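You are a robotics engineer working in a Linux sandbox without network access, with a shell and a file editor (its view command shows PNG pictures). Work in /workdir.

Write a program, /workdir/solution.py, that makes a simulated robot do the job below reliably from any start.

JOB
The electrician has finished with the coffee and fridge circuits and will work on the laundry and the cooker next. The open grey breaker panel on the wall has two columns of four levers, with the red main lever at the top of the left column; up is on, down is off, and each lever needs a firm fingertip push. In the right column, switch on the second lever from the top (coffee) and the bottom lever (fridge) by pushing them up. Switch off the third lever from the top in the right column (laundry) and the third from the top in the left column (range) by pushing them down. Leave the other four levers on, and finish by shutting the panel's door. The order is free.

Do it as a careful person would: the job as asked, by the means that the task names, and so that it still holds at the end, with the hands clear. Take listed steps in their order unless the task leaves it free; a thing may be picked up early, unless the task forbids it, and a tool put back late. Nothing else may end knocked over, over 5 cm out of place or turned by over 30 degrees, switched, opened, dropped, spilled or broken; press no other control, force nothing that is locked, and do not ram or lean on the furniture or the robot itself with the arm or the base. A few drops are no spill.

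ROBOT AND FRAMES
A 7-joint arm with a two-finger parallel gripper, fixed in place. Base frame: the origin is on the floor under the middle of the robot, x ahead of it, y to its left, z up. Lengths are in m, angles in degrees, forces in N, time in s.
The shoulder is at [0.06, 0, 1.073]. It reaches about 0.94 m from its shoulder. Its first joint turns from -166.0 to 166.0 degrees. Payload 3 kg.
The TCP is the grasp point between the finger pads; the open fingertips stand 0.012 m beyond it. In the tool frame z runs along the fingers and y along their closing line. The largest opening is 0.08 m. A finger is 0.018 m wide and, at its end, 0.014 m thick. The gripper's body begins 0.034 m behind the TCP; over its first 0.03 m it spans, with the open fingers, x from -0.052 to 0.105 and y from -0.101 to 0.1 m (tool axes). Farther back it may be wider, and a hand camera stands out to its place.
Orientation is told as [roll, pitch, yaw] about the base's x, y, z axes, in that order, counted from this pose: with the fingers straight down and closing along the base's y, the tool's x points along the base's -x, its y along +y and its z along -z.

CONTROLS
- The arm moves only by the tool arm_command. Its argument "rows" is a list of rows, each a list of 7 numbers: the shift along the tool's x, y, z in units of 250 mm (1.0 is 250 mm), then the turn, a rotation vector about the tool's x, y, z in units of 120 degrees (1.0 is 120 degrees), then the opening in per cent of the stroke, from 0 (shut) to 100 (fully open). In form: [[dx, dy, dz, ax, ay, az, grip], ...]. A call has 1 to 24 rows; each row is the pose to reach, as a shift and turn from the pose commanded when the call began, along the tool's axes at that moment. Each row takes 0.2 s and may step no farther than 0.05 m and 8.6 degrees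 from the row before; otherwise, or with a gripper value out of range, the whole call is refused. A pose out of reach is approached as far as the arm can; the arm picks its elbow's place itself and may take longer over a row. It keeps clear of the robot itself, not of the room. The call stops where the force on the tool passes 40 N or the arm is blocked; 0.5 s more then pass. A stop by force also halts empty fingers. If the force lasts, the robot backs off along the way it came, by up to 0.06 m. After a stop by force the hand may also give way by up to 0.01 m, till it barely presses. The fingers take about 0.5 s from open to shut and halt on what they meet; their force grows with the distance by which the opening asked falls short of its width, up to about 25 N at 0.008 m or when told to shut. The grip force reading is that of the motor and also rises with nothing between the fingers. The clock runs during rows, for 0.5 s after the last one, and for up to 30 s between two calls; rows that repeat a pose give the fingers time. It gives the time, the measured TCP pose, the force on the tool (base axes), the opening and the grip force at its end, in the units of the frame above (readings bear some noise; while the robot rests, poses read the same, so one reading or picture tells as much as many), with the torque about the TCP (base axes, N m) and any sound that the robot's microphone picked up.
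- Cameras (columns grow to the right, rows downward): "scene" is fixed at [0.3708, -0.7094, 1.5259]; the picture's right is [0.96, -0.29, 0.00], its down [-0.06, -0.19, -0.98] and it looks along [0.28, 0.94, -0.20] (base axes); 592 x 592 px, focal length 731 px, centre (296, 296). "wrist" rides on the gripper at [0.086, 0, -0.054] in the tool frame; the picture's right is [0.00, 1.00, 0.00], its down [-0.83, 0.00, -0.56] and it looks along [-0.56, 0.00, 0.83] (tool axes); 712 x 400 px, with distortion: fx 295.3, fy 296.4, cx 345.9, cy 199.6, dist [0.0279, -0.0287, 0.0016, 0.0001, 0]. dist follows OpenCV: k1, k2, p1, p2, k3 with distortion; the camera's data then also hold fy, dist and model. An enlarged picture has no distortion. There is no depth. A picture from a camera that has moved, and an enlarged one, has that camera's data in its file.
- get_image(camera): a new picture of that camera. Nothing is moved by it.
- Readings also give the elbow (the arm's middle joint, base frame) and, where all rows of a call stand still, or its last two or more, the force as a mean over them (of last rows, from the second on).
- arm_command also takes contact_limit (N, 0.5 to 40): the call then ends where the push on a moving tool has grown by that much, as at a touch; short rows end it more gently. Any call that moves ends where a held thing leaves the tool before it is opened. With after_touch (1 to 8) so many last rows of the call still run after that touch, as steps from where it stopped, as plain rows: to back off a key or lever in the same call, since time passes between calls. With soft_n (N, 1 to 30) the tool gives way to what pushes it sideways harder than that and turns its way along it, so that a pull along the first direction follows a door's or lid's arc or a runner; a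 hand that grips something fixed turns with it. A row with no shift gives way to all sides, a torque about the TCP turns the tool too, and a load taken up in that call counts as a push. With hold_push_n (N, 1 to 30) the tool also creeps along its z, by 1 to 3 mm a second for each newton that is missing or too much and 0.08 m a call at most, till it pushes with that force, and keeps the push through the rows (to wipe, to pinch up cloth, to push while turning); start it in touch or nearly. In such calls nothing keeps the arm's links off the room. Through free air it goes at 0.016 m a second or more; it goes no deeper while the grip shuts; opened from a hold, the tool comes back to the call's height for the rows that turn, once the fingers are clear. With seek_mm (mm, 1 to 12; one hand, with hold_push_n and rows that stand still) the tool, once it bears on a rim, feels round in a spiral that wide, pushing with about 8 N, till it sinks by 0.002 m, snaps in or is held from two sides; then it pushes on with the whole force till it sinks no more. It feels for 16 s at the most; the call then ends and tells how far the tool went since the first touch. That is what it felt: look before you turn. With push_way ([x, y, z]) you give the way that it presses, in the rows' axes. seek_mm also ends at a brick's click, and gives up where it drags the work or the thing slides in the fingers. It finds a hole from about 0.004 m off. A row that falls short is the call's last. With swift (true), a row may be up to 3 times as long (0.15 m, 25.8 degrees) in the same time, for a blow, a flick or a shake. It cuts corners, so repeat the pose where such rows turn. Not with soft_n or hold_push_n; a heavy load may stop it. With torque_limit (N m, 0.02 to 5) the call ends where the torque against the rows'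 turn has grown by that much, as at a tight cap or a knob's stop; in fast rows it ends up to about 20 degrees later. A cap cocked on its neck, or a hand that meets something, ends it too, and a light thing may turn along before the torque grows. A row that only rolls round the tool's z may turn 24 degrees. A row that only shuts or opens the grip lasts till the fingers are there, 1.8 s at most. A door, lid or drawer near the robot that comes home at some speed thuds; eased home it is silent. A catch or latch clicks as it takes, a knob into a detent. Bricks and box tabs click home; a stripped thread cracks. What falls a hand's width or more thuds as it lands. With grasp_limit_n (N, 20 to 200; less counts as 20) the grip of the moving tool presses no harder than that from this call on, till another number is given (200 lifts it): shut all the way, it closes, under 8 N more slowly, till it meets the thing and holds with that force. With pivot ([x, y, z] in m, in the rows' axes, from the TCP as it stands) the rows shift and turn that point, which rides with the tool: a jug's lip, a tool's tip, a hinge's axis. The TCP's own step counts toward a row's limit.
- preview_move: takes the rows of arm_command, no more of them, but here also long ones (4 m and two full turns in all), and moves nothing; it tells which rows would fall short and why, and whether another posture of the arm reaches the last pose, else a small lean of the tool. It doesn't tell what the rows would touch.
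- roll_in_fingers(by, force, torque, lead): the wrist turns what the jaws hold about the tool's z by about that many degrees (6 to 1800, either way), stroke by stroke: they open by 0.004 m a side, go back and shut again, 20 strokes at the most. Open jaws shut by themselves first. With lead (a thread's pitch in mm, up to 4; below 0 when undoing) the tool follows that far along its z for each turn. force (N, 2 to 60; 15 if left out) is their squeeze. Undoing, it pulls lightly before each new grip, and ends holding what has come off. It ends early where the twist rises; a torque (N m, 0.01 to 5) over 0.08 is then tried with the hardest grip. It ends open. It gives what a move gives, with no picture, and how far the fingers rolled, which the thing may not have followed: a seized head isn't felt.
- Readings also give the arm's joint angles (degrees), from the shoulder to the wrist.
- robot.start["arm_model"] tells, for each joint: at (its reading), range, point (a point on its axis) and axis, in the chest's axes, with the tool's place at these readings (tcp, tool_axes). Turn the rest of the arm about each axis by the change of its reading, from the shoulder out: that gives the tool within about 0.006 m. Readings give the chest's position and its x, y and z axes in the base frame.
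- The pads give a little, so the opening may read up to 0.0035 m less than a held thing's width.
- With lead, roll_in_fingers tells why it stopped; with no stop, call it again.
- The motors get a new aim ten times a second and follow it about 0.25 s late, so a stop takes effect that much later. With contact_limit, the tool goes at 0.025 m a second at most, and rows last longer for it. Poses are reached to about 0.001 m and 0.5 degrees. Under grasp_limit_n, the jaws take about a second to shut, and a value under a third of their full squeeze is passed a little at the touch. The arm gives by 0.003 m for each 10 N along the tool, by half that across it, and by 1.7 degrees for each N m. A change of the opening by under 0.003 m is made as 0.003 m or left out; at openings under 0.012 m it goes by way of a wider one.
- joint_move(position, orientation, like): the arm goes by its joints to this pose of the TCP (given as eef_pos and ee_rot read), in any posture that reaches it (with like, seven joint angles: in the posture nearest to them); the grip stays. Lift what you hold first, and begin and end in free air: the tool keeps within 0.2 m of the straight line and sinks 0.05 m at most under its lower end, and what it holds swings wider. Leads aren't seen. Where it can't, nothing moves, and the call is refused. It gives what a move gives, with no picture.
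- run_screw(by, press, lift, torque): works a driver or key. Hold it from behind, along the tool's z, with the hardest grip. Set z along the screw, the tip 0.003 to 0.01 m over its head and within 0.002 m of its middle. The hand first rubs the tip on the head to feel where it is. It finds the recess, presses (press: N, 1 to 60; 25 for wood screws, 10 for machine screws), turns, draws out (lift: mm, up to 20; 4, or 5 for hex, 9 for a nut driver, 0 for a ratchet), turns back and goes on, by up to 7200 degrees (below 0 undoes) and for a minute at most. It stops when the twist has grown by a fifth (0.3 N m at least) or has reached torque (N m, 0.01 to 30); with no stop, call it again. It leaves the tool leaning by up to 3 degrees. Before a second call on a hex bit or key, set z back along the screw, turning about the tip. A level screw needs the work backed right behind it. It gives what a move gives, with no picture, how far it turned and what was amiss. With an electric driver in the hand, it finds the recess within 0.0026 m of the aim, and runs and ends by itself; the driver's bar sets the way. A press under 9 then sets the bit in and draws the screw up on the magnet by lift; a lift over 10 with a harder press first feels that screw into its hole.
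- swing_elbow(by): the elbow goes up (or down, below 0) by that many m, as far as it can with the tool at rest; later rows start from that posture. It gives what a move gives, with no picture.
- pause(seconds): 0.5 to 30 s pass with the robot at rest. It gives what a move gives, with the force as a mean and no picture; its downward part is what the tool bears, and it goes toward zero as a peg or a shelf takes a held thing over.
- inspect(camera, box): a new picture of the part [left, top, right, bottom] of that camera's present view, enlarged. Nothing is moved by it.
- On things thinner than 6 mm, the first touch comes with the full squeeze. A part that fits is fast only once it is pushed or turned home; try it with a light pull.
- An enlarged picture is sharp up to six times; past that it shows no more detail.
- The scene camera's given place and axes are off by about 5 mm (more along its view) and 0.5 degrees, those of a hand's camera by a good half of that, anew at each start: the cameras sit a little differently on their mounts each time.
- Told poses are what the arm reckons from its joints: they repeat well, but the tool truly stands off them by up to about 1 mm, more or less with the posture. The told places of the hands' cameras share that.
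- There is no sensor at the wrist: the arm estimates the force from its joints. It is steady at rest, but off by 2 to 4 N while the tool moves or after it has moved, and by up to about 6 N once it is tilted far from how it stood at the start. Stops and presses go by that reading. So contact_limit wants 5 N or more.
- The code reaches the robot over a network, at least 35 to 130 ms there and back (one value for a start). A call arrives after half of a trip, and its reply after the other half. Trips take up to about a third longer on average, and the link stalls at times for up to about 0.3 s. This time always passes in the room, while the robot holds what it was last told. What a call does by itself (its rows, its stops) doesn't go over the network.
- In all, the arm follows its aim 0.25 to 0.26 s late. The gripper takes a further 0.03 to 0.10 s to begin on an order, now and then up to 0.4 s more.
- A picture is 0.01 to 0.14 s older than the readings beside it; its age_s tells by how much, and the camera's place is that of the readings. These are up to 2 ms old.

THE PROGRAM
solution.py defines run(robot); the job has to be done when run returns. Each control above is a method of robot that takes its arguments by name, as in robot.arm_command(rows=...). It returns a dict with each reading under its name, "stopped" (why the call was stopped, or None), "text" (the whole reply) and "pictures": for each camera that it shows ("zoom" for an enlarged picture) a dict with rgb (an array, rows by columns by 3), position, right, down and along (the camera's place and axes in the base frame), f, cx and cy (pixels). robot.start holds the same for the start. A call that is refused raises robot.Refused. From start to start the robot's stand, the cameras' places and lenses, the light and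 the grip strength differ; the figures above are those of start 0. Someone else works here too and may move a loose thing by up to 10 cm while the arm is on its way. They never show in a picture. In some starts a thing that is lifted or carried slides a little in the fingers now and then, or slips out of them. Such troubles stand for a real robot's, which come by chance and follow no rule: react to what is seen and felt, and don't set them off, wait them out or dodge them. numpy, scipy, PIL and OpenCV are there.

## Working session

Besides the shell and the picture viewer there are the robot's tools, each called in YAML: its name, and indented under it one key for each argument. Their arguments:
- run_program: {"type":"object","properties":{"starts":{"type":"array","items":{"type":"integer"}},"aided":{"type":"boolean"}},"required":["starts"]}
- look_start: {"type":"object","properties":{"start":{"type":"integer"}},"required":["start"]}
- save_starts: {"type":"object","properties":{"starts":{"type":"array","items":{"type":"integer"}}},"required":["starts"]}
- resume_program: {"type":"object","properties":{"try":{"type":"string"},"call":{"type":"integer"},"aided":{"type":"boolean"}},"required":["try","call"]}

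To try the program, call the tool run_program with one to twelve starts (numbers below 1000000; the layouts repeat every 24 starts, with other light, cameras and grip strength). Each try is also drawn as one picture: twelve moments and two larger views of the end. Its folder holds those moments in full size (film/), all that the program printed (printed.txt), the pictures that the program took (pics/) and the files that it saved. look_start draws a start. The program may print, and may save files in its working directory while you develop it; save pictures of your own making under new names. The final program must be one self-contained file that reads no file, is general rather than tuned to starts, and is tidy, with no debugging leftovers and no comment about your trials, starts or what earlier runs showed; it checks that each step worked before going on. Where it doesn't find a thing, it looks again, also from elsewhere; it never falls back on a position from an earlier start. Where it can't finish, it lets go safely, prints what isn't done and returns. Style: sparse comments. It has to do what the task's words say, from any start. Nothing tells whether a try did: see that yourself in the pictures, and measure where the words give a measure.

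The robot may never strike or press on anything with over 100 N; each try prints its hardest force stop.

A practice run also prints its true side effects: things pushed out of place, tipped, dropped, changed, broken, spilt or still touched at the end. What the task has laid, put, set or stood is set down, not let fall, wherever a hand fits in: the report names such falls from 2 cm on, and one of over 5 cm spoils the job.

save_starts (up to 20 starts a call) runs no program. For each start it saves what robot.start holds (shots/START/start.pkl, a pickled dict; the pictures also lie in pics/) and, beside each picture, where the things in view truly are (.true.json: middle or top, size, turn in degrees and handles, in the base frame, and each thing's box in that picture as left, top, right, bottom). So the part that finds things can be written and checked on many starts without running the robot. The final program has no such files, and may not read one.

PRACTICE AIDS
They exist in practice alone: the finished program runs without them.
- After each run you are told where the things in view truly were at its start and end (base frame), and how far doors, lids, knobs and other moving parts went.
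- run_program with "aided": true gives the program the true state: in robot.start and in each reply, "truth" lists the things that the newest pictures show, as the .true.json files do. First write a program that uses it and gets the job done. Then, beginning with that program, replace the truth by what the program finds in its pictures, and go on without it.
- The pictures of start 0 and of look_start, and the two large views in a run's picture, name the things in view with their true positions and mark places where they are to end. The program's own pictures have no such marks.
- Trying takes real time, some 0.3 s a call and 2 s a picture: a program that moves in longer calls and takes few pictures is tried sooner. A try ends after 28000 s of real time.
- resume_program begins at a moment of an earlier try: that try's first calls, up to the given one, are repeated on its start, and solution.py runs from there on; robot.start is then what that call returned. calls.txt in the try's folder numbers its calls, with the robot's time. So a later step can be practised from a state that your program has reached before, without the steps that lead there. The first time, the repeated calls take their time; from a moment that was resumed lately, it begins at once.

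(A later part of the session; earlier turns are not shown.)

View /workdir/m.png

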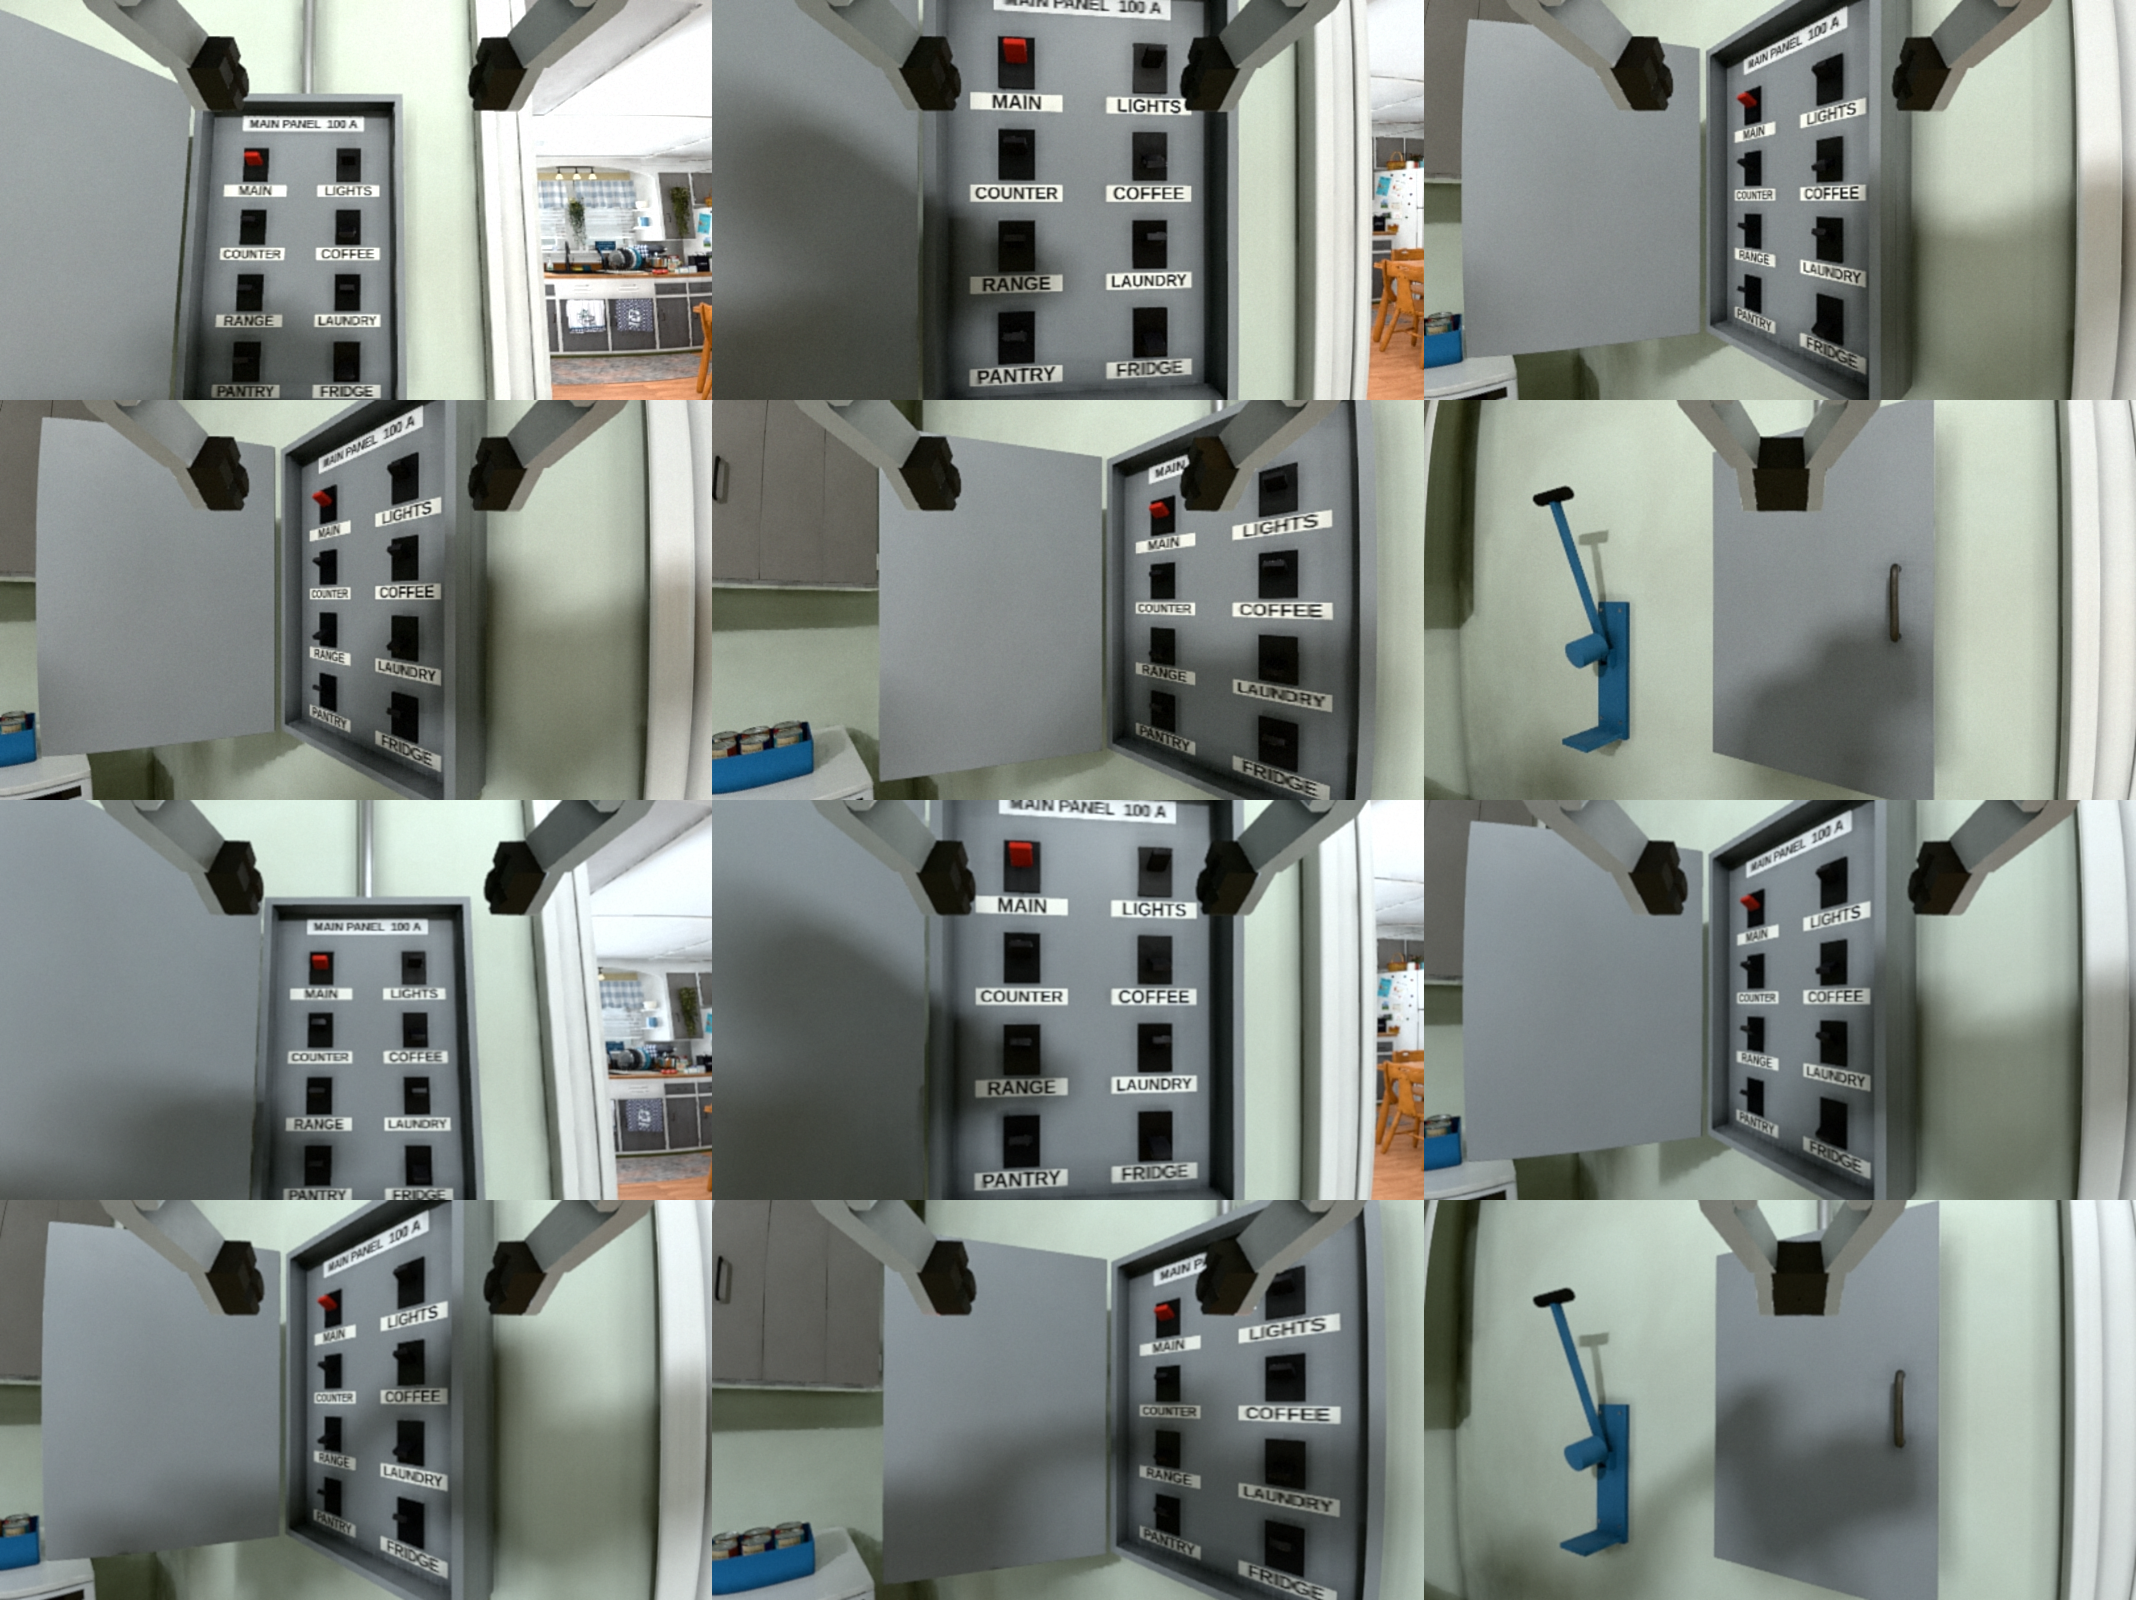

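```bash
cd /workdir; cat > dev/dims.py <<'EOF'
import pickle, numpy as np, cv2
from scipy.optimize import least_squares
from scipy.ndimage import map_coordinates, gaussian_filter
from scipy.spatial.transform import Rotation as Rot
np.set_printoptions(precision=4,suppress=True,linewidth=160)
def proj(pic,X,m):
    A=np.array([pic['right'],pic['down'],pic['along']])
    c=(X-pic['position'])@A.T@Rot.from_rotvec(m[:3]).as_matrix().T+m[3:]
    x,y=c[...,0]/c[...,2],c[...,1]/c[...,2]
    k1,k2,p1,p2,k3=pic.get('dist',np.zeros(5));r=x*x+y*y;g=1+r*(k1+r*(k2+r*k3))
    return np.stack([pic['f']*(x*g+2*p1*x*y+p2*(r+2*x*x))+pic['cx'],pic.get('fy',pic['f'])*(y*g+p1*(r+2*y*y)+2*p2*x*y)+pic['cy']],-1)
def rect(u,l,z,w,h,sign,n=5):
    t=np.linspace(-.8,.8,n);P=[];T=[];N=[]
    for s in(-1,1):
        P+=[(u,l+a*w,z+s*h) for a in t];T+=[(0,1,0)]*n;N+=[(0,0,s*sign)]*n
        P+=[(u,l+s*w,z+a*h) for a in t];T+=[(0,0,1)]*n;N+=[(0,s*sign,0)]*n
    return np.array([P,T,N],float)
def model(d):
    pu,pw,ph,pz,lu,lw,lh,lz=d
    return np.concatenate([np.concatenate([rect(pu,l,z+pz,pw,ph,1),rect(lu,l,z+lz,lw,lh,-1)],1) for l in(.075,-.075) for z in(.15,.05,-.05,-.15)],1)
def world(p,M):
    B=Rot.from_rotvec([0,0,p[3]]).as_matrix()@np.diag([-1.,1,1])
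    return M[0]@B.T+p[:3],M[1]@B.T,M[2]@B.T
def edges(pic,img,P,T,N,m,reach):
    a=proj(pic,P,m);t=proj(pic,P+1e-3*T,m)-a;n=np.c_[-t[:,1],t[:,0]];n/=np.linalg.norm(n,axis=1)[:,None]
    n*=np.sign(((proj(pic,P+1e-3*N,m)-a)*n).sum(1))[:,None]
    s=np.arange(-reach-.5,reach+.51,.1);q=a[:,None]+s[None,:,None]*n[:,None]
    v=map_coordinates(img,[q[...,1],q[...,0]],order=3,cval=np.nan,prefilter=False)
    g=np.nan_to_num(v[:,10:]-v[:,:-10]);k=g.argmax(1)
    return a+s[5:-5][k][:,None]*n,n,(g.max(1)>3)&(k>0)&(k<g.shape[1]-1)
for s in [0,1,2,3,4,8]:
    C,D=pickle.load(open(f'runs/004_start{s}/data.pkl','rb'))
    V=[x[1] for x in D if x[0] in('A','B','C','C2')];I=[gaussian_filter(v['rgb'][...,1].astype(float),.5) for v in V]
    x=np.r_[C,0,np.zeros(6),0,.02,.028,0,-.003,.05,.01,-.044]
    for reach in(6,4,3,2,2):
        W=world(x[:4],model(x[10:]));E=[edges(v,i,*W,x[4:10],reach) for v,i in zip(V,I)]
        def f(x):
            P=world(x[:4],model(x[10:]))[0]
            return np.concatenate([(((proj(v,P,x[4:10])-e[0])*e[1]).sum(1))[e[2]] for v,e in zip(V,E)]+[x[4:7]/.005,x[7:10]/.003,[x[10]*1e4,x[13]*1e4]])
        r=least_squares(f,x,loss='cauchy',f_scale=.5,x_scale=.001);x=r.x
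    print(s,'err mm',(x[:3]-C)*1e3,'yaw %.2f'%np.degrees(x[3]),'rot',np.degrees(x[4:7]).round(2),'t',(x[7:10]*1e3).round(1),'dims',(x[10:]*1e3).round(1),'res %.2f'%np.median(np.abs(r.fun)))
    pickle.dump(x,open(f'dev/fit{s}.pkl','wb'))
EOF
python3 dev/dims.py
```

```text
0 err mm [-2.4744  0.225   0.7141] yaw 0.14 rot [ 0.16 -0.23 -0.24] t [ 1.3  0.2 -3.1] dims [ -0.   20.3  28.2  -0.   -1.4  50.2   9.4 -41.9] res 0.20
1 err mm [-2.8726 -0.2825 -7.925 ] yaw 0.07 rot [-0.07  0.    0.03] t [2.7 8.1 2.5] dims [  0.   20.3  28.1  -0.   -1.6  50.1   9.5 -41.9] res 0.20
2 err mm [-2.171   1.4237 -3.6164] yaw 0.24 rot [-0.33 -0.52  0.01] t [ 1.4  0.3 -1.3] dims [ -0.   20.3  28.2  -0.   -1.4  50.1   9.3 -41.9] res 0.21
3 err mm [-2.9574 -1.3612 -9.9347] yaw 0.22 rot [ 0.13 -0.   -0.11] t [-1.9  7.2  2.6] dims [ -0.   19.9  28.   -0.   -1.5  50.2   9.6 -41.7] res 0.30
4 err mm [-3.0099 -1.0292  1.5959] yaw 0.02 rot [ 0.19  0.04 -0.06] t [-1.5 -0.1  1.6] dims [ -0.   20.3  28.1  -0.   -1.4  50.2   9.5 -41.9] res 0.20
8 err mm [-2.912  -0.1582 -2.9987] yaw 0.14 rot [-0.2  -0.18 -0.27] t [-0.2 -0.  -2.1] dims [  0.   20.3  28.2  -0.   -1.6  50.1   9.3 -41.9] res 0.20
```

```bash
cd /workdir; cat > dev/dims2.py <<'EOF'
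import re
exec(open('dev/dims.py').read().split('for s in [0,1,2,3,4,8]')[0])
from PIL import Image
def door(C,th,r,z,t):
    a=np.radians(th);return C+np.array([-.043,.162,0])+np.outer(r,[-np.sin(a),-np.cos(a),0])+np.outer(z,[0,0,1])+t*np.array([np.cos(a),-np.sin(a),0])
rows=[]
for s,tag,th,t in [(0,'C',120,.006),(4,'C',120,.006),(0,'D',120,.006),(0,'E',0,0),(4,'E',0,0)]:
    C,D=pickle.load(open(f'runs/004_start{s}/data.pkl','rb'));x=pickle.load(open(f'dev/fit{s}.pkl','rb'))
    C=x[:3]+[.0027,0,0]
    v=[d[1] for d in D if d[0]==tag][0]
    rr,zz=np.meshgrid(np.arange(-.04,.37,.0005),np.arange(.3,-.27,-.0005))
    q=proj(v,door(C,th,rr.ravel(),zz.ravel(),t),x[4:10]).reshape(*rr.shape,2).astype(np.float32)
    im=cv2.remap(v['rgb'],q[...,0],q[...,1],cv2.INTER_CUBIC);g=im.astype(float).sum(2)
    def peak(p,ax,lo,hi):
        d=np.abs(np.gradient(gaussian_filter(p,2)));d[(ax<lo)|(ax>hi)]=0;return ax[d.argmax()].round(4)
    print(s,tag,'r1',peak(g[350:650].mean(0),rr[0],.3,.35),'r0',peak(g[350:650].mean(0),rr[0],-.005,.02),'top',peak(g[:,(520 if th else 90):(700 if th else 130)].mean(1),zz[:,0],.24,.29),'bot',peak(g[:,100:500].mean(1),zz[:,0],-.26,-.2))
    rows.append(im[::2,::2])
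Image.fromarray(np.hstack(rows)).save('m.png')
C,D=pickle.load(open('runs/004_start1/data.pkl','rb'))
v=[d[1] for d in D if d[0]=='E'][0];w=[d[1] for d in D if d[0]=='Es'][0]
r=least_squares(lambda p:np.r_[proj(v,p,np.zeros(6))-[711-(1553-1424),399-95],proj(w,p,np.zeros(6))-[(283-120)*592/400,(675-600)*592/400]],[.6,.5,1.5]);print('knob',r.x,r.x-C,r.fun)
EOF
python3 dev/dims2.py
```

```text
0 C r1 0.3235 r0 0.004 top 0.255 bot -0.2235
4 C r1 0.323 r0 0.003 top 0.255 bot -0.2235
0 D r1 0.3225 r0 0.003 top 0.2585 bot -0.223
0 E r1 0.321 r0 0.003 top 0.255 bot -0.224
4 E r1 0.3225 r0 0.003 top 0.255 bot -0.224
knob [0.7024 0.6355 1.5651] [-0.0776  0.5355  0.2301] [-1.9249 -0.5943 -2.3384 -0.4764]
```

View /workdir/m.png

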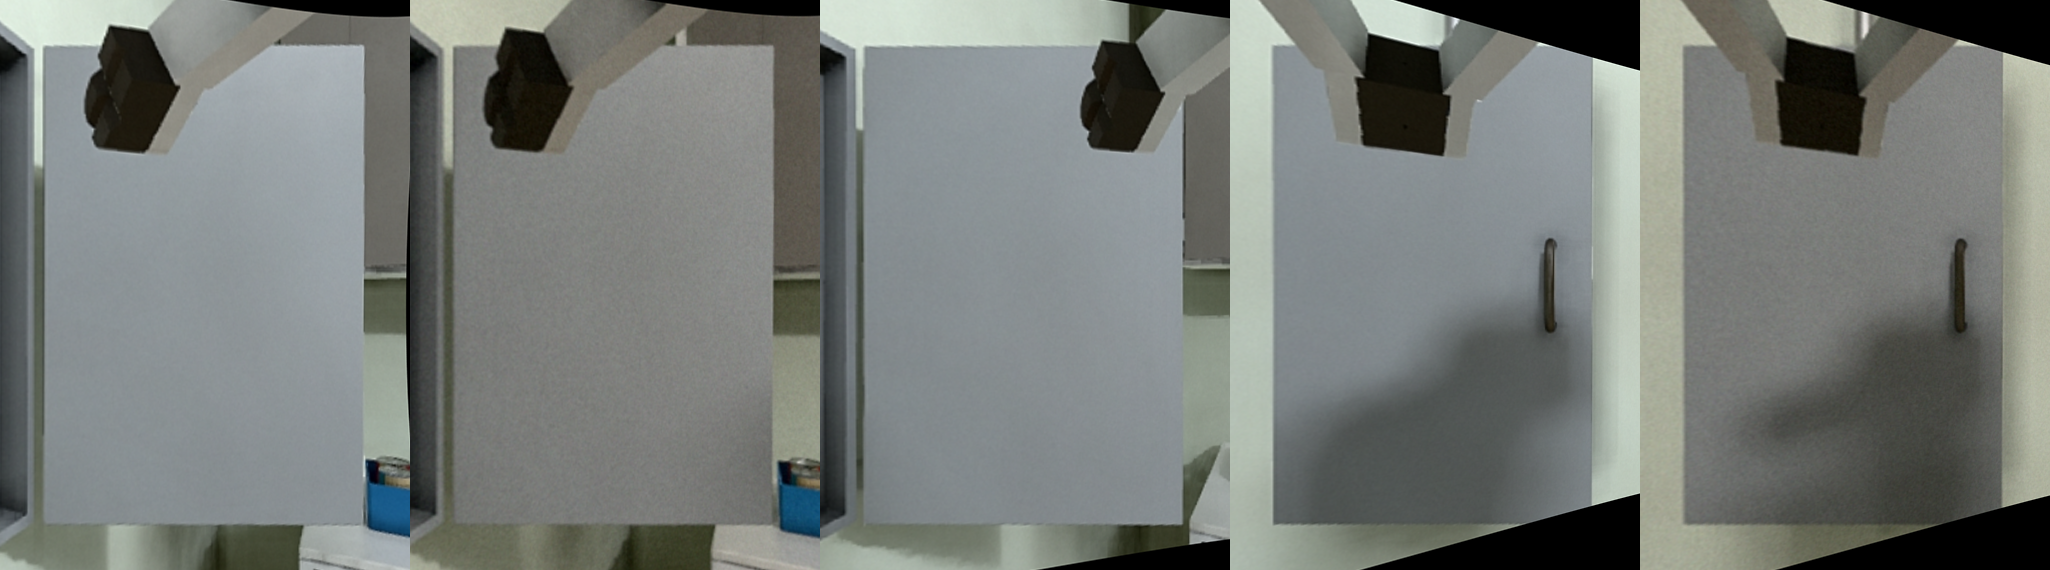

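```bash
cd /workdir; cat > dev/final.py <<'EOF'
"""Switches four breakers of an open wall panel with the fingertips, then shuts its door."""
import cv2
import numpy as np
from scipy.ndimage import gaussian_filter, map_coordinates, maximum_filter
from scipy.optimize import least_squares
from scipy.spatial.transform import Rotation

# Panel coordinates are (out of the wall, left, up), from the middle of the eight lever pivots.
COLUMNS = {"left": 0.075, "right": -0.075}
ROWS = {1: 0.15, 2: 0.05, 3: -0.05, 4: -0.15}
PIVOTS = {(side, row): np.array([0.0, left, up])
          for side, left in COLUMNS.items() for row, up in ROWS.items()}
MAIN = ("left", 1)
ON, OFF = 1, -1
JOB = {("right", 2): ON, ("right", 4): ON, ("right", 3): OFF, ("left", 3): OFF}

# The panel's make: rectangles as (middle from the pivot, half width, half height).
PLATE = (np.array([0.0027, 0.0, 0.0]), 0.020, 0.028)
LABEL = (np.array([0.0012, 0.0, -0.042]), 0.050, 0.0095)
LEVER_LENGTH, LEVER_WIDTH, LEVER_THICKNESS = 0.031, 0.022, 0.008
SWITCHED = 15.0
HINGE = np.array([0.043, 0.162, 0.0])
DOOR_WIDTH, DOOR_THICKNESS, DOOR_BOTTOM, DOOR_TOP = 0.323, 0.006, -0.225, 0.255
DOOR_PUSH_RADIUS, DOOR_PUSH_HEIGHT = 0.295, 0.125
DOOR_SHUT = 2.0

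# Per direction: the fingers' dip, the fingertip's distance from the panel's face, and
# its place along the push when clear of the lever and when the lever is at its stop.
STROKES = {ON: (29.0, 0.017, -0.040, -0.0055), OFF: (18.0, 0.018, -0.033, -0.0015)}
# The hand is turned so that its wide body clears the door and the rim.
HAND_YAW = {"left": 15.0, "right": -8.0}
STAND_OFF = 0.08

FINGERTIP = 0.012
FINGERS_DOWN = np.diag([-1.0, 1.0, -1.0])
UP = np.array([0.0, 0.0, 1.0])
OPEN, SHUT = 100.0, 0.0


class Trouble(Exception):
    pass


def unit(vectors):
    return vectors / np.linalg.norm(vectors, axis=-1, keepdims=True)


def turn(axes, *degrees):
    return Rotation.from_euler(axes, np.squeeze(degrees), degrees=True).as_matrix()


def measured_pose(reading):
    return np.array(reading["eef_pos"], float), turn("xyz", *reading["ee_rot"]) @ FINGERS_DOWN


def difference(pose, other):
    """Shift (base axes) and turn (tool axes, degrees) from one pose to another."""
    return other[0] - pose[0], Rotation.from_matrix(pose[1].T @ other[1]).as_rotvec(degrees=True)


class Arm:
    def __init__(self, robot):
        self.robot = robot
        self.reading = robot.start
        self.pose = measured_pose(self.reading)
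        self.grip = OPEN
        camera = View(robot.start["pictures"]["wrist"])
        self.camera_place = self.pose[1].T @ (camera.position - self.pose[0])
        self.camera_axes = camera.axes @ self.pose[1]

    def fingertip(self):
        position, axes = measured_pose(self.reading)
        return position + FINGERTIP * axes[:, 2]

    def force(self):
        return np.array(self.reading["force"], float)

    def _divide(self, poses, step):
        path, last = [], self.pose
        for pose in poses:
            shift, swing = difference(last, pose)
            count = 1 + int(max(np.linalg.norm(shift) / step, np.linalg.norm(swing) / 7.0))
            for part in np.arange(1, count + 1) / count:
                partial = Rotation.from_rotvec(part * swing, degrees=True).as_matrix()
                path.append((last[0] + part * shift, last[1] @ partial))
            last = pose
        return path

    def _row(self, pose):
        shift, swing = difference(self.pose, pose)
        return [*(self.pose[1].T @ shift / 0.25).tolist(), *(swing / 120.0).tolist(), self.grip]

    def follow(self, poses, step=0.04, slack=0.005, **options):
        """Runs through the poses; False if stopped or left more than slack behind."""
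        path = self._divide(poses, step)
        for first in range(0, len(path), 24):
            part = path[first:first + 24]
            self.reading = self.robot.arm_command(rows=[self._row(p) for p in part], **options)
            reached = measured_pose(self.reading)
            shift, swing = difference(part[-1], reached)
            if self.reading["stopped"] or np.linalg.norm(shift) > slack or np.linalg.norm(swing) > 5:
                self.pose = reached
                return False
            self.pose = part[-1]
        return True

    def raise_elbow(self):
        try:
            self.reading = self.robot.swing_elbow(by=0.3)
        except self.robot.Refused:
            pass

    def travel(self, *poses):
        """Moves through free air, with a second try in another posture."""
        for pose in poses:
            if self.follow([pose] * 3):
                continue
            if self.reading["stopped"]:
                raise Trouble(f"the arm was stopped on its way ({self.reading['stopped']})")
            self.raise_elbow()
            if not self.follow([pose] * 3):
                raise Trouble("a pose is out of reach")

    def look(self, place, target, roll=0.0):
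        """Takes a wrist picture from a place, with the camera hanging under the hand."""
        along = unit(target - place)
        right = unit(np.cross(UP, along))
        axes = turn("z", roll) @ np.array([right, np.cross(along, right), along])
        tool = axes.T @ self.camera_axes
        self.grip = OPEN
        self.travel((place - tool @ self.camera_place, tool))
        return View(self.robot.get_image(camera="wrist")["pictures"]["wrist"])

    def back_off(self):
        position, axes = self.pose = measured_pose(self.reading)
        self.follow([(position - 0.06 * axes[:, 2], axes)], contact_limit=10)


class View:
    def __init__(self, picture):
        self.rgb = np.asarray(picture["rgb"], float)
        self.position = np.asarray(picture["position"], float)
        self.axes = np.array([picture["right"], picture["down"], picture["along"]], float)
        self.focal = np.array([picture["f"], picture.get("fy", picture["f"])], float)
        self.centre = np.array([picture["cx"], picture["cy"]], float)
        self.dist = np.asarray(picture.get("dist", np.zeros(5)), float)
        self.green = gaussian_filter(self.rgb[..., 1], 0.6)
        self.shade = np.log(self.green + 20)

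    def project(self, points, mount):
        """Pixels of base points; mount is the camera's error as rotation vector and shift."""
        axes = Rotation.from_rotvec(mount[:3]).as_matrix() @ self.axes
        local = (points - self.position) @ axes.T + mount[3:]
        flat = np.clip(local[..., :2] / np.maximum(local[..., 2:], 1e-3), -1.5, 1.5)
        x, y = flat[..., 0], flat[..., 1]
        k1, k2, p1, p2, k3 = self.dist
        r = x * x + y * y
        gain = 1 + r * (k1 + r * (k2 + r * k3))
        bent = np.stack([x * gain + 2 * p1 * x * y + p2 * (r + 2 * x * x),
                         y * gain + 2 * p2 * x * y + p1 * (r + 2 * y * y)], -1)
        return np.where(np.abs(flat) < 1.5, bent * self.focal + self.centre, -1e3)

    def ray(self, pixel):
        matrix = np.diag([*self.focal, 1.0])
        matrix[:2, 2] = self.centre
        flat = cv2.undistortPoints(np.array([[pixel]], float), matrix, self.dist).ravel()
        return unit(np.append(flat, 1.0) @ self.axes)

    def red_spots(self):
        red, other = self.rgb[..., 0], self.rgb[..., 1:].max(-1)
        mask = (red > 1.9 * other) & (red > other + 25)
        _, _, stats, middles = cv2.connectedComponentsWithStats(mask.astype(np.uint8))
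        areas = stats[1:, cv2.CC_STAT_AREA]
        return [middles[1 + i] for i in np.argsort(-areas)[:25] if areas[i] >= 6]


def sample(image, pixels):
    return map_coordinates(image, [pixels[..., 1], pixels[..., 0]], order=1, cval=np.nan)


def panel_axes(yaw):
    return turn("z", yaw) @ np.diag([-1.0, 1.0, 1.0])


class Panel:
    """The panel's middle and yaw, fitted together with the wrist camera's mounting error."""

    def __init__(self, state):
        self.state = np.array(state, float)
        self.middle, self.yaw, self.mount = self.state[:3], self.state[3], self.state[4:]
        self.axes = panel_axes(self.yaw)

    def to_base(self, points):
        return self.middle + np.asarray(points) @ self.axes.T

    def from_base(self, points):
        return (points - self.middle) @ self.axes

    def pixels(self, view, points):
        return view.project(self.to_base(points), self.mount)

    def normals(self, view, points, tangents):
        along = self.pixels(view, points + 1e-3 * tangents) - self.pixels(view, points) + 1e-9
        return unit(along[..., ::-1] * [-1, 1])

    def fingertip_pose(self, point, yaw, dip):
        axes = turn("ZY", self.yaw + yaw, dip - 90) @ FINGERS_DOWN
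        return self.to_base(point) - FINGERTIP * axes[:, 2], axes

    def look(self, arm, place, roll=0.0):
        return arm.look(self.to_base(place), self.middle, roll)


def outline(rectangle, outside_brighter):
    """Points, tangents and ways toward the brighter side on the rectangle round each pivot."""
    middle, half_width, half_height = rectangle
    halves = np.array([0.0, half_width, half_height])
    left, up = np.eye(3)[1:]
    edges = [(pivot + middle + (side * across + part * along) * halves, along,
              side * across if outside_brighter else -side * across)
             for pivot in PIVOTS.values() for across, along in ((left, up), (up, left))
             for side in (-1, 1) for part in np.linspace(-0.8, 0.8, 5)]
    return np.array(edges).transpose(1, 0, 2)


PLATE_EDGES = outline(PLATE, True)
ALL_EDGES = np.concatenate([PLATE_EDGES, outline(LABEL, False)], axis=1)


def match_edges(panel, view, edges, reach):
    """Seeks each edge within reach pixels: its pixel, its normal and whether it was found."""
    points, tangents, brighter = edges
    expected = panel.pixels(view, points)
    normals = panel.normals(view, points, tangents)
    side = ((panel.pixels(view, points + 1e-3 * brighter) - expected) * normals).sum(1)
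    normals = normals * np.sign(side)[:, None]
    offsets = np.linspace(-reach, reach, 61)
    line = expected[:, None] + offsets[:, None] * normals[:, None]
    step = 0.8 * normals[:, None]
    rise = np.nan_to_num(sample(view.shade, line + step) - sample(view.shade, line - step))
    best = rise.argmax(1)
    found = (rise.max(1) > 0.06) & (best > 0) & (best < len(offsets) - 1)
    return line[np.arange(len(line)), best], normals, found


def fit_panel(panel, views):
    """Fits plates and labels to all views; gives the panel and the worst view's share of hits."""
    spread = np.repeat([0.006, 0.004], 3)
    for edges, reach in ((PLATE_EDGES, 10), (PLATE_EDGES, 6), (PLATE_EDGES, 3),
                         (ALL_EDGES, 2.5), (ALL_EDGES, 2)):
        matches = [match_edges(panel, view, edges, reach) for view in views]
        found = np.array([match[2] for match in matches])

        def misses(state):
            trial = Panel(state)
            return np.array([((trial.pixels(view, edges[0]) - pixels) * normals).sum(1)
                             for view, (pixels, normals, _) in zip(views, matches)])

        weights = found * 0.5
        for _ in range(3):
            fit = least_squares(lambda s: np.append(weights * misses(s), s[4:] / spread), panel.state,
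                                method="lm", max_nfev=100)
            panel = Panel(fit.x)
            weights = found * 0.5 / np.hypot(1, 3 * misses(panel.state) / reach)
    return panel, (found & (np.abs(misses(panel.state)) < 1.0)).mean(1).min()


def guess_panel(view):
    """Tries each red spot as the main lever, at all distances and yaws."""
    offsets = np.array([[0, 0, 0.019], [0, 0, -0.019], [0, 0.038, -0.015], [0, -0.038, -0.015],
                        LABEL[0] + [0, 0.035, 0], LABEL[0] - [0, 0.035, 0]])
    probes = np.array([pivot + offsets for pivot in PIVOTS.values()])
    whites = maximum_filter(view.shade, 3)
    best_score, best = 0.1, None
    for spot in view.red_spots():
        levers = view.position + np.outer(np.geomspace(0.2, 1.1, 90), view.ray(spot))
        for yaw in np.arange(-30, 31, 6.0):
            axes = panel_axes(yaw)
            middles = np.concatenate([levers - axes @ (PIVOTS[MAIN] + [0.018, 0, rise])
                                      for rise in (0.002, 0.008, 0.014)])
            pixels = view.project(middles[:, None, None] + probes @ axes.T, np.zeros(6))
            shade = sample(view.shade, pixels)
            darker = shade[..., 2:4].min(-1) - shade[..., :2].max(-1)
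            brighter = sample(whites, pixels[..., 4:, :]).min(-1) - shade[..., 2:4].max(-1)
            scores = np.nan_to_num(np.clip(np.minimum(darker, brighter), -0.3, 0.3)).mean(1)
            if scores.max() > best_score:
                best_score, best = scores.max(), Panel([*middles[scores.argmax()], yaw, *np.zeros(6)])
    return best


def find_panel(arm):
    """Looks ahead and round about, then measures the panel from the front and the side."""
    for left, height, heading, rise in ((0, 1.38, 0, 2), (-0.1, 1.38, 20, 0), (-0.1, 1.38, -20, 0),
                                        (0, 1.45, 0, -20), (0, 1.45, 0, 12), (-0.15, 1.40, 40, 0)):
        place = np.array([0.31, left, height])
        first = arm.look(place, place + turn("ZY", heading, -rise)[:, 0])
        arm.raise_elbow()
        panel = guess_panel(first)
        if panel is None:
            continue
        panel, hits = fit_panel(panel, [first])
        if hits < 0.45:
            continue
        # The rolled view lets the fit tell the camera's mounting error from the panel's height.
        views = [first, panel.look(arm, [0.38, 0, 0], roll=50), panel.look(arm, [0.31, -0.29, 0])]
        panel, hits = fit_panel(panel, views)
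        if hits >= 0.45:
            return panel, views
    raise Trouble("the breaker panel wasn't found")


def read_lever(panel, view, lever):
    """The lever's angle (up is positive) from its outline beside its plate; None if unclear."""
    lefts, ups = np.meshgrid(np.arange(0.024, 0.064, 0.0005), np.arange(-0.030, 0.040, 0.0005))
    face = np.stack([np.zeros_like(lefts), lefts, ups], -1)
    patch = sample(view.green, panel.pixels(view, PIVOTS[lever] + face))
    if np.isnan(patch).any():
        return None
    dark = np.maximum(1 - patch / np.maximum(np.percentile(patch, 70, axis=0), 1), 0)
    eye = panel.from_base(view.position) - PIVOTS[lever]
    corners = np.array([[length, side * LEVER_WIDTH / 2, level * LEVER_THICKNESS / 2]
                        for length in (0, LEVER_LENGTH) for side in (-1, 1) for level in (-1, 1)])
    best_match, best = 0.55, None
    for angle in np.arange(-30, 31, 1.0):
        turned = corners @ turn("y", -angle).T
        cast = eye + (turned - eye) * eye[0] / (eye[0] - turned[:, :1])
        cells = np.round((cast[:, 1:] - face[0, 0, 1:]) / 0.0005).astype(np.int32)
        shape = cv2.fillConvexPoly(np.zeros(patch.shape), cv2.convexHull(cells), 1.0)
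        match = (shape * dark).sum() / (np.linalg.norm(shape) * np.linalg.norm(dark) + 1e-9)
        if match > best_match:
            best_match, best = match, angle
    return best


def read_levers(arm, panel, views):
    """Reads all levers from the side, from further places if need be; refreshes the fit too."""
    angles = dict.fromkeys(PIVOTS)
    for place in ([0.31, -0.29, 0], [0.29, -0.33, 0.03], [0.31, -0.33, -0.03]):
        view = panel.look(arm, place)
        refitted, hits = fit_panel(panel, views + [view])
        if hits < 0.45:
            continue
        panel = refitted
        angles.update({lever: read_lever(panel, view, lever) for lever in PIVOTS if angles[lever] is None})
        if None not in angles.values():
            break
    return panel, angles


def push_lever(arm, panel, lever, way, deeper):
    """Pushes a lever in small steps; True if it was felt to reach its stop."""
    dip, depth, travel, stop = STROKES[way]
    depth -= deeper
    outward = panel.axes[:, 0]

    def pose(out, along):
        return panel.fingertip_pose(PIVOTS[lever] + [out, 0, way * along], HAND_YAW[lever[0]], dip)

    def progress():
        return way * (panel.from_base(arm.fingertip()) - PIVOTS[lever])[2]

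    arm.grip = SHUT
    arm.travel(pose(STAND_OFF, travel))
    if not arm.follow([pose(depth, travel)], contact_limit=12):
        arm.travel(pose(STAND_OFF, travel))
        return False

    idle, out, reached, at_stop = arm.force(), depth, progress(), False
    while travel < stop + 0.030 and reached < stop + 0.008:
        travel += 0.0025
        moving = arm.follow([pose(out, travel)] * 3, slack=0.04)
        before, reached = reached, progress()
        strained = not moving or np.linalg.norm(arm.force()) > 35
        at_stop = reached > stop - 0.006 and (strained or reached - before < 0.0006)
        if at_stop or strained:
            break
        # The lever's end swings out from the wall; giving way to it keeps the force low.
        out = np.clip(out + 0.00015 * (arm.force() - idle) @ outward, depth, depth + 0.005)
    arm.follow([pose(out, reached - 0.005)] * 2, step=0.006)
    arm.travel(pose(STAND_OFF, reached - 0.005))
    return at_stop


def lever_name(lever):
    return f"lever {lever[1]} of the {lever[0]} column"


def switch_levers(arm, panel, views):
    pending, felt = list(JOB), {}
    for deeper in (0.0, 0.002, -0.002):
        for lever in pending:
            felt[lever] = push_lever(arm, panel, lever, JOB[lever], deeper)
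        panel, angles = read_levers(arm, panel, views)
        pending = [lever for lever, way in JOB.items()
                   if not (felt[lever] if angles[lever] is None else way * angles[lever] >= SWITCHED)]
        if not pending:
            break
    else:
        raise Trouble("not switched: " + ", ".join(map(lever_name, pending)))
    for lever, angle in angles.items():
        if lever not in JOB and angle is not None and angle < 0:
            print(f"Not as asked: {lever_name(lever)} looks off.")
    return panel


def door_point(angle, radius, height, outside=0.0):
    """A point of the door, opened by angle, that far from its outer face."""
    sin, cos = np.sin(np.radians(angle)), np.cos(np.radians(angle))
    along, outward = np.array([sin, -cos, 0]), np.array([cos, sin, 0])
    return HINGE + np.multiply.outer(radius, along) + np.multiply.outer(height, UP) + outside * outward


def read_door(panel, view, least):
    """The door's angle from its top, bottom and free edges; None if they don't show."""
    parts = np.linspace(0.1, 0.95, 48)
    radii = np.array([parts, parts, np.ones_like(parts)]) * DOOR_WIDTH
    heights = DOOR_BOTTOM + (DOOR_TOP - DOOR_BOTTOM) * np.array([0 * parts, 0 * parts + 1, parts])
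    best_score, best = 0.45, None
    for angle in np.arange(least, 150, 0.25):
        points = door_point(angle, radii, heights, -DOOR_THICKNESS / 2)
        pixels = panel.pixels(view, points)
        step = 1.5 * panel.normals(view, points, unit(points[:, -1:] - points[:, :1]))
        change = np.nan_to_num(sample(view.shade, pixels + step) - sample(view.shade, pixels - step))
        contrast = np.abs(change.reshape(-1, 6).mean(1))
        score = (contrast / (contrast + 0.06)).mean()
        if score > best_score:
            best_score, best = score, angle
    return best


def look_at_door(arm, panel, least):
    for place in ([0.41, -0.36, 0.015], [0.43, -0.25, 0.06], [0.36, -0.42, 0.03]):
        angle = read_door(panel, panel.look(arm, place), least)
        if angle is not None:
            return angle
    raise Trouble("the door's position can't be seen")


def push_door(arm, panel, angle):
    """Goes round the door's edge, swings it to and presses it home; True if it got there."""
    def pose(at, radius, yaw, outside=0.0):
        return panel.fingertip_pose(door_point(at, radius, DOOR_PUSH_HEIGHT, outside), yaw, 25.0)

    def pushing(at, outside=0.0):
        finger = np.interp(at, [0, 90], [0.004, 0.014])
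        return pose(at, DOOR_PUSH_RADIUS, np.interp(at, [0, 90], [0, -30]), finger + outside)

    def from_hinge():
        return panel.from_base(arm.fingertip()) - HINGE

    clear = DOOR_WIDTH + 0.06
    bearing = np.degrees(np.arctan2(from_hinge()[0], -from_hinge()[1]))
    behind = angle + 7
    arm.grip = SHUT
    if bearing < behind:
        for at in np.linspace(bearing, behind, 2 + int((behind - bearing) / 20))[1:]:
            arm.travel(pose(at, clear + 0.06 * np.clip(1 - at / 90, 0, 1), np.clip(90 - at, -30, 40) * (at > 90)))
    arm.travel(pushing(angle, 0.03))

    swung = (arm.follow([pushing(at) for at in np.arange(angle, 20, -3.0)], step=0.02)
             and arm.follow([pushing(at) for at in np.arange(min(angle, 20), 4, -1.5)], step=0.01))
    home = False
    if swung:
        for limit in (12, 28):
            arm.follow([pushing(0, -0.012)], step=0.002, contact_limit=limit)
            home = from_hinge()[0] < 0.004 + 0.003
            if home:
                break
        arm.travel(pushing(0, 0.14))
    else:
        arm.back_off()
        out, left, _ = from_hinge()
        arm.travel(pose(np.degrees(np.arctan2(out, -left)), clear + 0.02, 0.0))
    return home


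def shut_door(arm, panel):
    angle = look_at_door(arm, panel, least=45)
    for _ in range(3):
        arm.raise_elbow()
        home = push_door(arm, panel, angle)
        angle = look_at_door(arm, panel, least=0)
        if home and angle <= DOOR_SHUT:
            return
    raise Trouble(f"the door isn't home; it looks open by {angle:.0f} degrees")


def run(robot):
    arm = Arm(robot)
    remaining = "switching the levers and shutting the door"
    try:
        panel, views = find_panel(arm)
        panel = switch_levers(arm, panel, views)
        remaining = "shutting the door"
        shut_door(arm, panel)
        print("Done: coffee and fridge are on, laundry and range are off, the door is shut.")
    except (Trouble, robot.Refused) as trouble:
        print(f"Not done: {remaining}. Reason: {trouble}")
        try:
            arm.back_off()
        except robot.Refused:
            pass
EOF
cat > dev/t1.py <<'EOF'
import sys,pickle,time,glob,json; sys.path.insert(0,'dev')
from final import *
np.set_printoptions(precision=2,suppress=True,linewidth=160)
for s in [0,1,2,3,4,8]:
    C,D=pickle.load(open(f'runs/004_start{s}/data.pkl','rb')); V={d[0]:View(d[1]) for d in D}
    t=time.time(); g=guess_panel(V['A']); t1=time.time()-t
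    p,h=fit_panel(g,[V['A']]); p2,h2=fit_panel(p,[V[k] for k in('A','B','C')])
    print(s,'guess',(g.middle-C)*1e3,g.yaw,'A',(p.middle-C)*1e3,'%.2f'%h,'ABC',(p2.middle-C)*1e3,'%.2f yaw %.2f'%(h2,p2.yaw),'t %.1f %.1f'%(t1,time.time()-t))
    for k in('C','C2'): print('   ',[read_lever(p2,V[k],l) for l in PIVOTS].__repr__().replace('np.float64',''))
    print('   door',read_door(p2,V['C'],45),read_door(p2,V['D'],45),read_door(p2,V['C'],0),read_door(p2,V['E'],0), guess_panel(V['E']))
EOF
python3 dev/t1.py
```

```text
0 guess [14.85  3.45 -5.41] 6.0 A [-2.96 -0.79 -0.83] 0.92 ABC [0.06 0.6  0.85] 0.92 yaw 0.16 t 0.1 0.3
    [(25.0), (22.0), (24.0), (25.0), (25.0), (-25.0), (23.0), (-27.0)]
    [(20.0), (20.0), (-23.0), (24.0), (26.0), (24.0), (-24.0), (24.0)]
   door 119.5 119.75 119.5 0.0 None
1 guess [-8.63 -2.88 -2.83] 0.0 A [2.02 2.51 0.99] 0.91 ABC [ 0.03  0.4  -0.1 ] 0.88 yaw 0.05 t 0.1 0.4
    [(23.0), (24.0), (25.0), (26.0), (24.0), (-24.0), (25.0), (-25.0)]
    [(25.0), (23.0), (-20.0), (25.0), (22.0), (23.0), (-22.0), (26.0)]
   door 119.75 119.25 119.75 0.25 None
2 guess [-1.2  -2.37 -7.99] 0.0 A [ 0.43 -1.4  -1.7 ] 0.94 ABC [ 0.53  1.55 -2.37] 0.94 yaw 0.15 t 0.2 0.5
    [(25.0), (26.0), (25.0), (25.0), (27.0), (-23.0), (26.0), (-26.0)]
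    [(22.0), (21.0), (-21.0), (26.0), (28.0), (27.0), (-20.0), (26.0)]
   door 120.0 120.0 120.0 0.0 None
3 guess [17.   -0.24 -9.3 ] 6.0 A [ 2.84 -3.43 -4.16] 0.80 ABC [-0.52 -1.43 -3.  ] 0.72 yaw 0.24 t 0.1 0.4
    [(27.0), (25.0), (25.0), (27.0), (27.0), (-23.0), (26.0), (-22.0)]
    [(27.0), (25.0), (-25.0), (27.0), (29.0), (26.0), None, (26.0)]
   door 119.75 120.75 119.75 0.25 None
4 guess [-6.97 -6.36 -3.05] 0.0 A [ 1.2  -2.32  0.23] 0.92 ABC [-0.27 -1.12  1.35] 0.92 yaw 0.09 t 0.2 0.5
    [(21.0), (24.0), (24.0), (25.0), (24.0), (-26.0), (24.0), (-27.0)]
    [(20.0), (25.0), (-21.0), (25.0), (24.0), (22.0), (-24.0), (24.0)]
   door 119.75 120.0 119.75 0.5 None
8 guess [-2.09 -2.19 -9.63] 0.0 A [-1.29 -2.18 -2.3 ] 0.93 ABC [-0.24 -0.11 -2.52] 0.92 yaw 0.15 t 0.2 0.4
    [(24.0), (25.0), (23.0), (25.0), (27.0), (-23.0), (26.0), (-26.0)]
    [(24.0), (23.0), (-22.0), (25.0), (27.0), (26.0), (-23.0), (26.0)]
   door 119.75 120.0 119.75 0.5 None
```

```bash
cd /workdir; sed -i 's/np.clip(90 - at, -30, 40) \* (at > 90)/np.clip(90 - at, -30, 0)/' dev/final.py
cat > dev/t2.py <<'EOF'
import sys,pickle,time,glob,json; sys.path.insert(0,'dev')
src=open('dev/final.py').read()
src=src.replace("""            best_match, best = match, angle
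    return best""","""            best_match, best = match, angle
    DBG.append((patch,dark,best_match))
    return best""").replace("best_match, best = 0.55","best_match, best = 0.0").replace("""            best_score, best = score, angle
    return best""","""            best_score, best = score, angle
        DS.append((angle,score))
    return best""")
DBG=[];DS=[]
exec(src)
from PIL import Image
np.set_printoptions(precision=2,suppress=True,linewidth=160)
rows=[]
for s in [0,1,2,3,4,8]:
    C,D=pickle.load(open(f'runs/004_start{s}/data.pkl','rb')); V={d[0]:View(d[1]) for d in D}
    p2,h2=fit_panel(guess_panel(V['A']),[V[k] for k in('A','B','C')])
    DBG.clear()
    for k in('C','C2'): [read_lever(p2,V[k],l) for l in PIVOTS]
    print(s,np.array([d[2] for d in DBG]))
    rows.append(np.hstack([np.pad(np.clip(d[0]*1.6,0,255)[::-1,::-1],2,constant_values=255) for d in DBG]))
    for k in('C','D','E'):
        DS.clear();b=read_door(p2,V[k],0);a=np.array(DS);far=np.abs(a[:,0]-b)>3
        print('   ',k,b,'%.2f'%a[:,1].max(),'second %.2f at %.1f'%(a[far,1].max(),a[far][a[far,1].argmax(),0]))
Image.fromarray(np.vstack(rows).astype(np.uint8)).save('m.png')
EOF
python3 dev/t2.py
```

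```text
0 [0.86 0.89 0.89 0.87 0.79 0.83 0.78 0.8  0.85 0.86 0.86 0.84 0.77 0.78 0.79 0.75]
    C 119.5 0.68 second 0.41 at 0.0
    D 119.75 0.72 second 0.28 at 116.5
    E 0.0 0.52 second 0.42 at 3.2
1 [0.86 0.89 0.88 0.88 0.77 0.82 0.84 0.84 0.86 0.86 0.88 0.88 0.8  0.81 0.75 0.8 ]
    C 119.75 0.65 second 0.42 at 0.0
    D 119.25 0.63 second 0.31 at 0.0
    E 0.25 0.55 second 0.41 at 3.5
2 [0.86 0.88 0.87 0.87 0.78 0.81 0.82 0.84 0.86 0.86 0.87 0.86 0.77 0.79 0.8  0.81]
    C 120.0 0.65 second 0.40 at 0.0
    D 120.0 0.71 second 0.34 at 0.0
    E 0.0 0.62 second 0.43 at 3.2
3 [0.83 0.86 0.88 0.85 0.73 0.79 0.77 0.76 0.81 0.84 0.84 0.67 0.68 0.6  0.5  0.82]
    C 119.75 0.63 second 0.39 at 0.0
    D 120.75 0.66 second 0.33 at 117.5
    E 0.25 0.59 second 0.40 at 3.8
4 [0.85 0.87 0.87 0.85 0.75 0.81 0.81 0.84 0.86 0.85 0.85 0.85 0.75 0.79 0.79 0.79]
    C 119.75 0.66 second 0.43 at 0.0
    D 120.0 0.69 second 0.31 at 116.8
    E 0.5 0.62 second 0.46 at 3.8
8 [0.85 0.88 0.87 0.84 0.78 0.81 0.83 0.84 0.86 0.87 0.86 0.86 0.77 0.79 0.79 0.81]
    C 119.75 0.68 second 0.40 at 0.0
    D 120.0 0.72 second 0.29 at 116.8
    E 0.5 0.54 second 0.38 at 5.5
```

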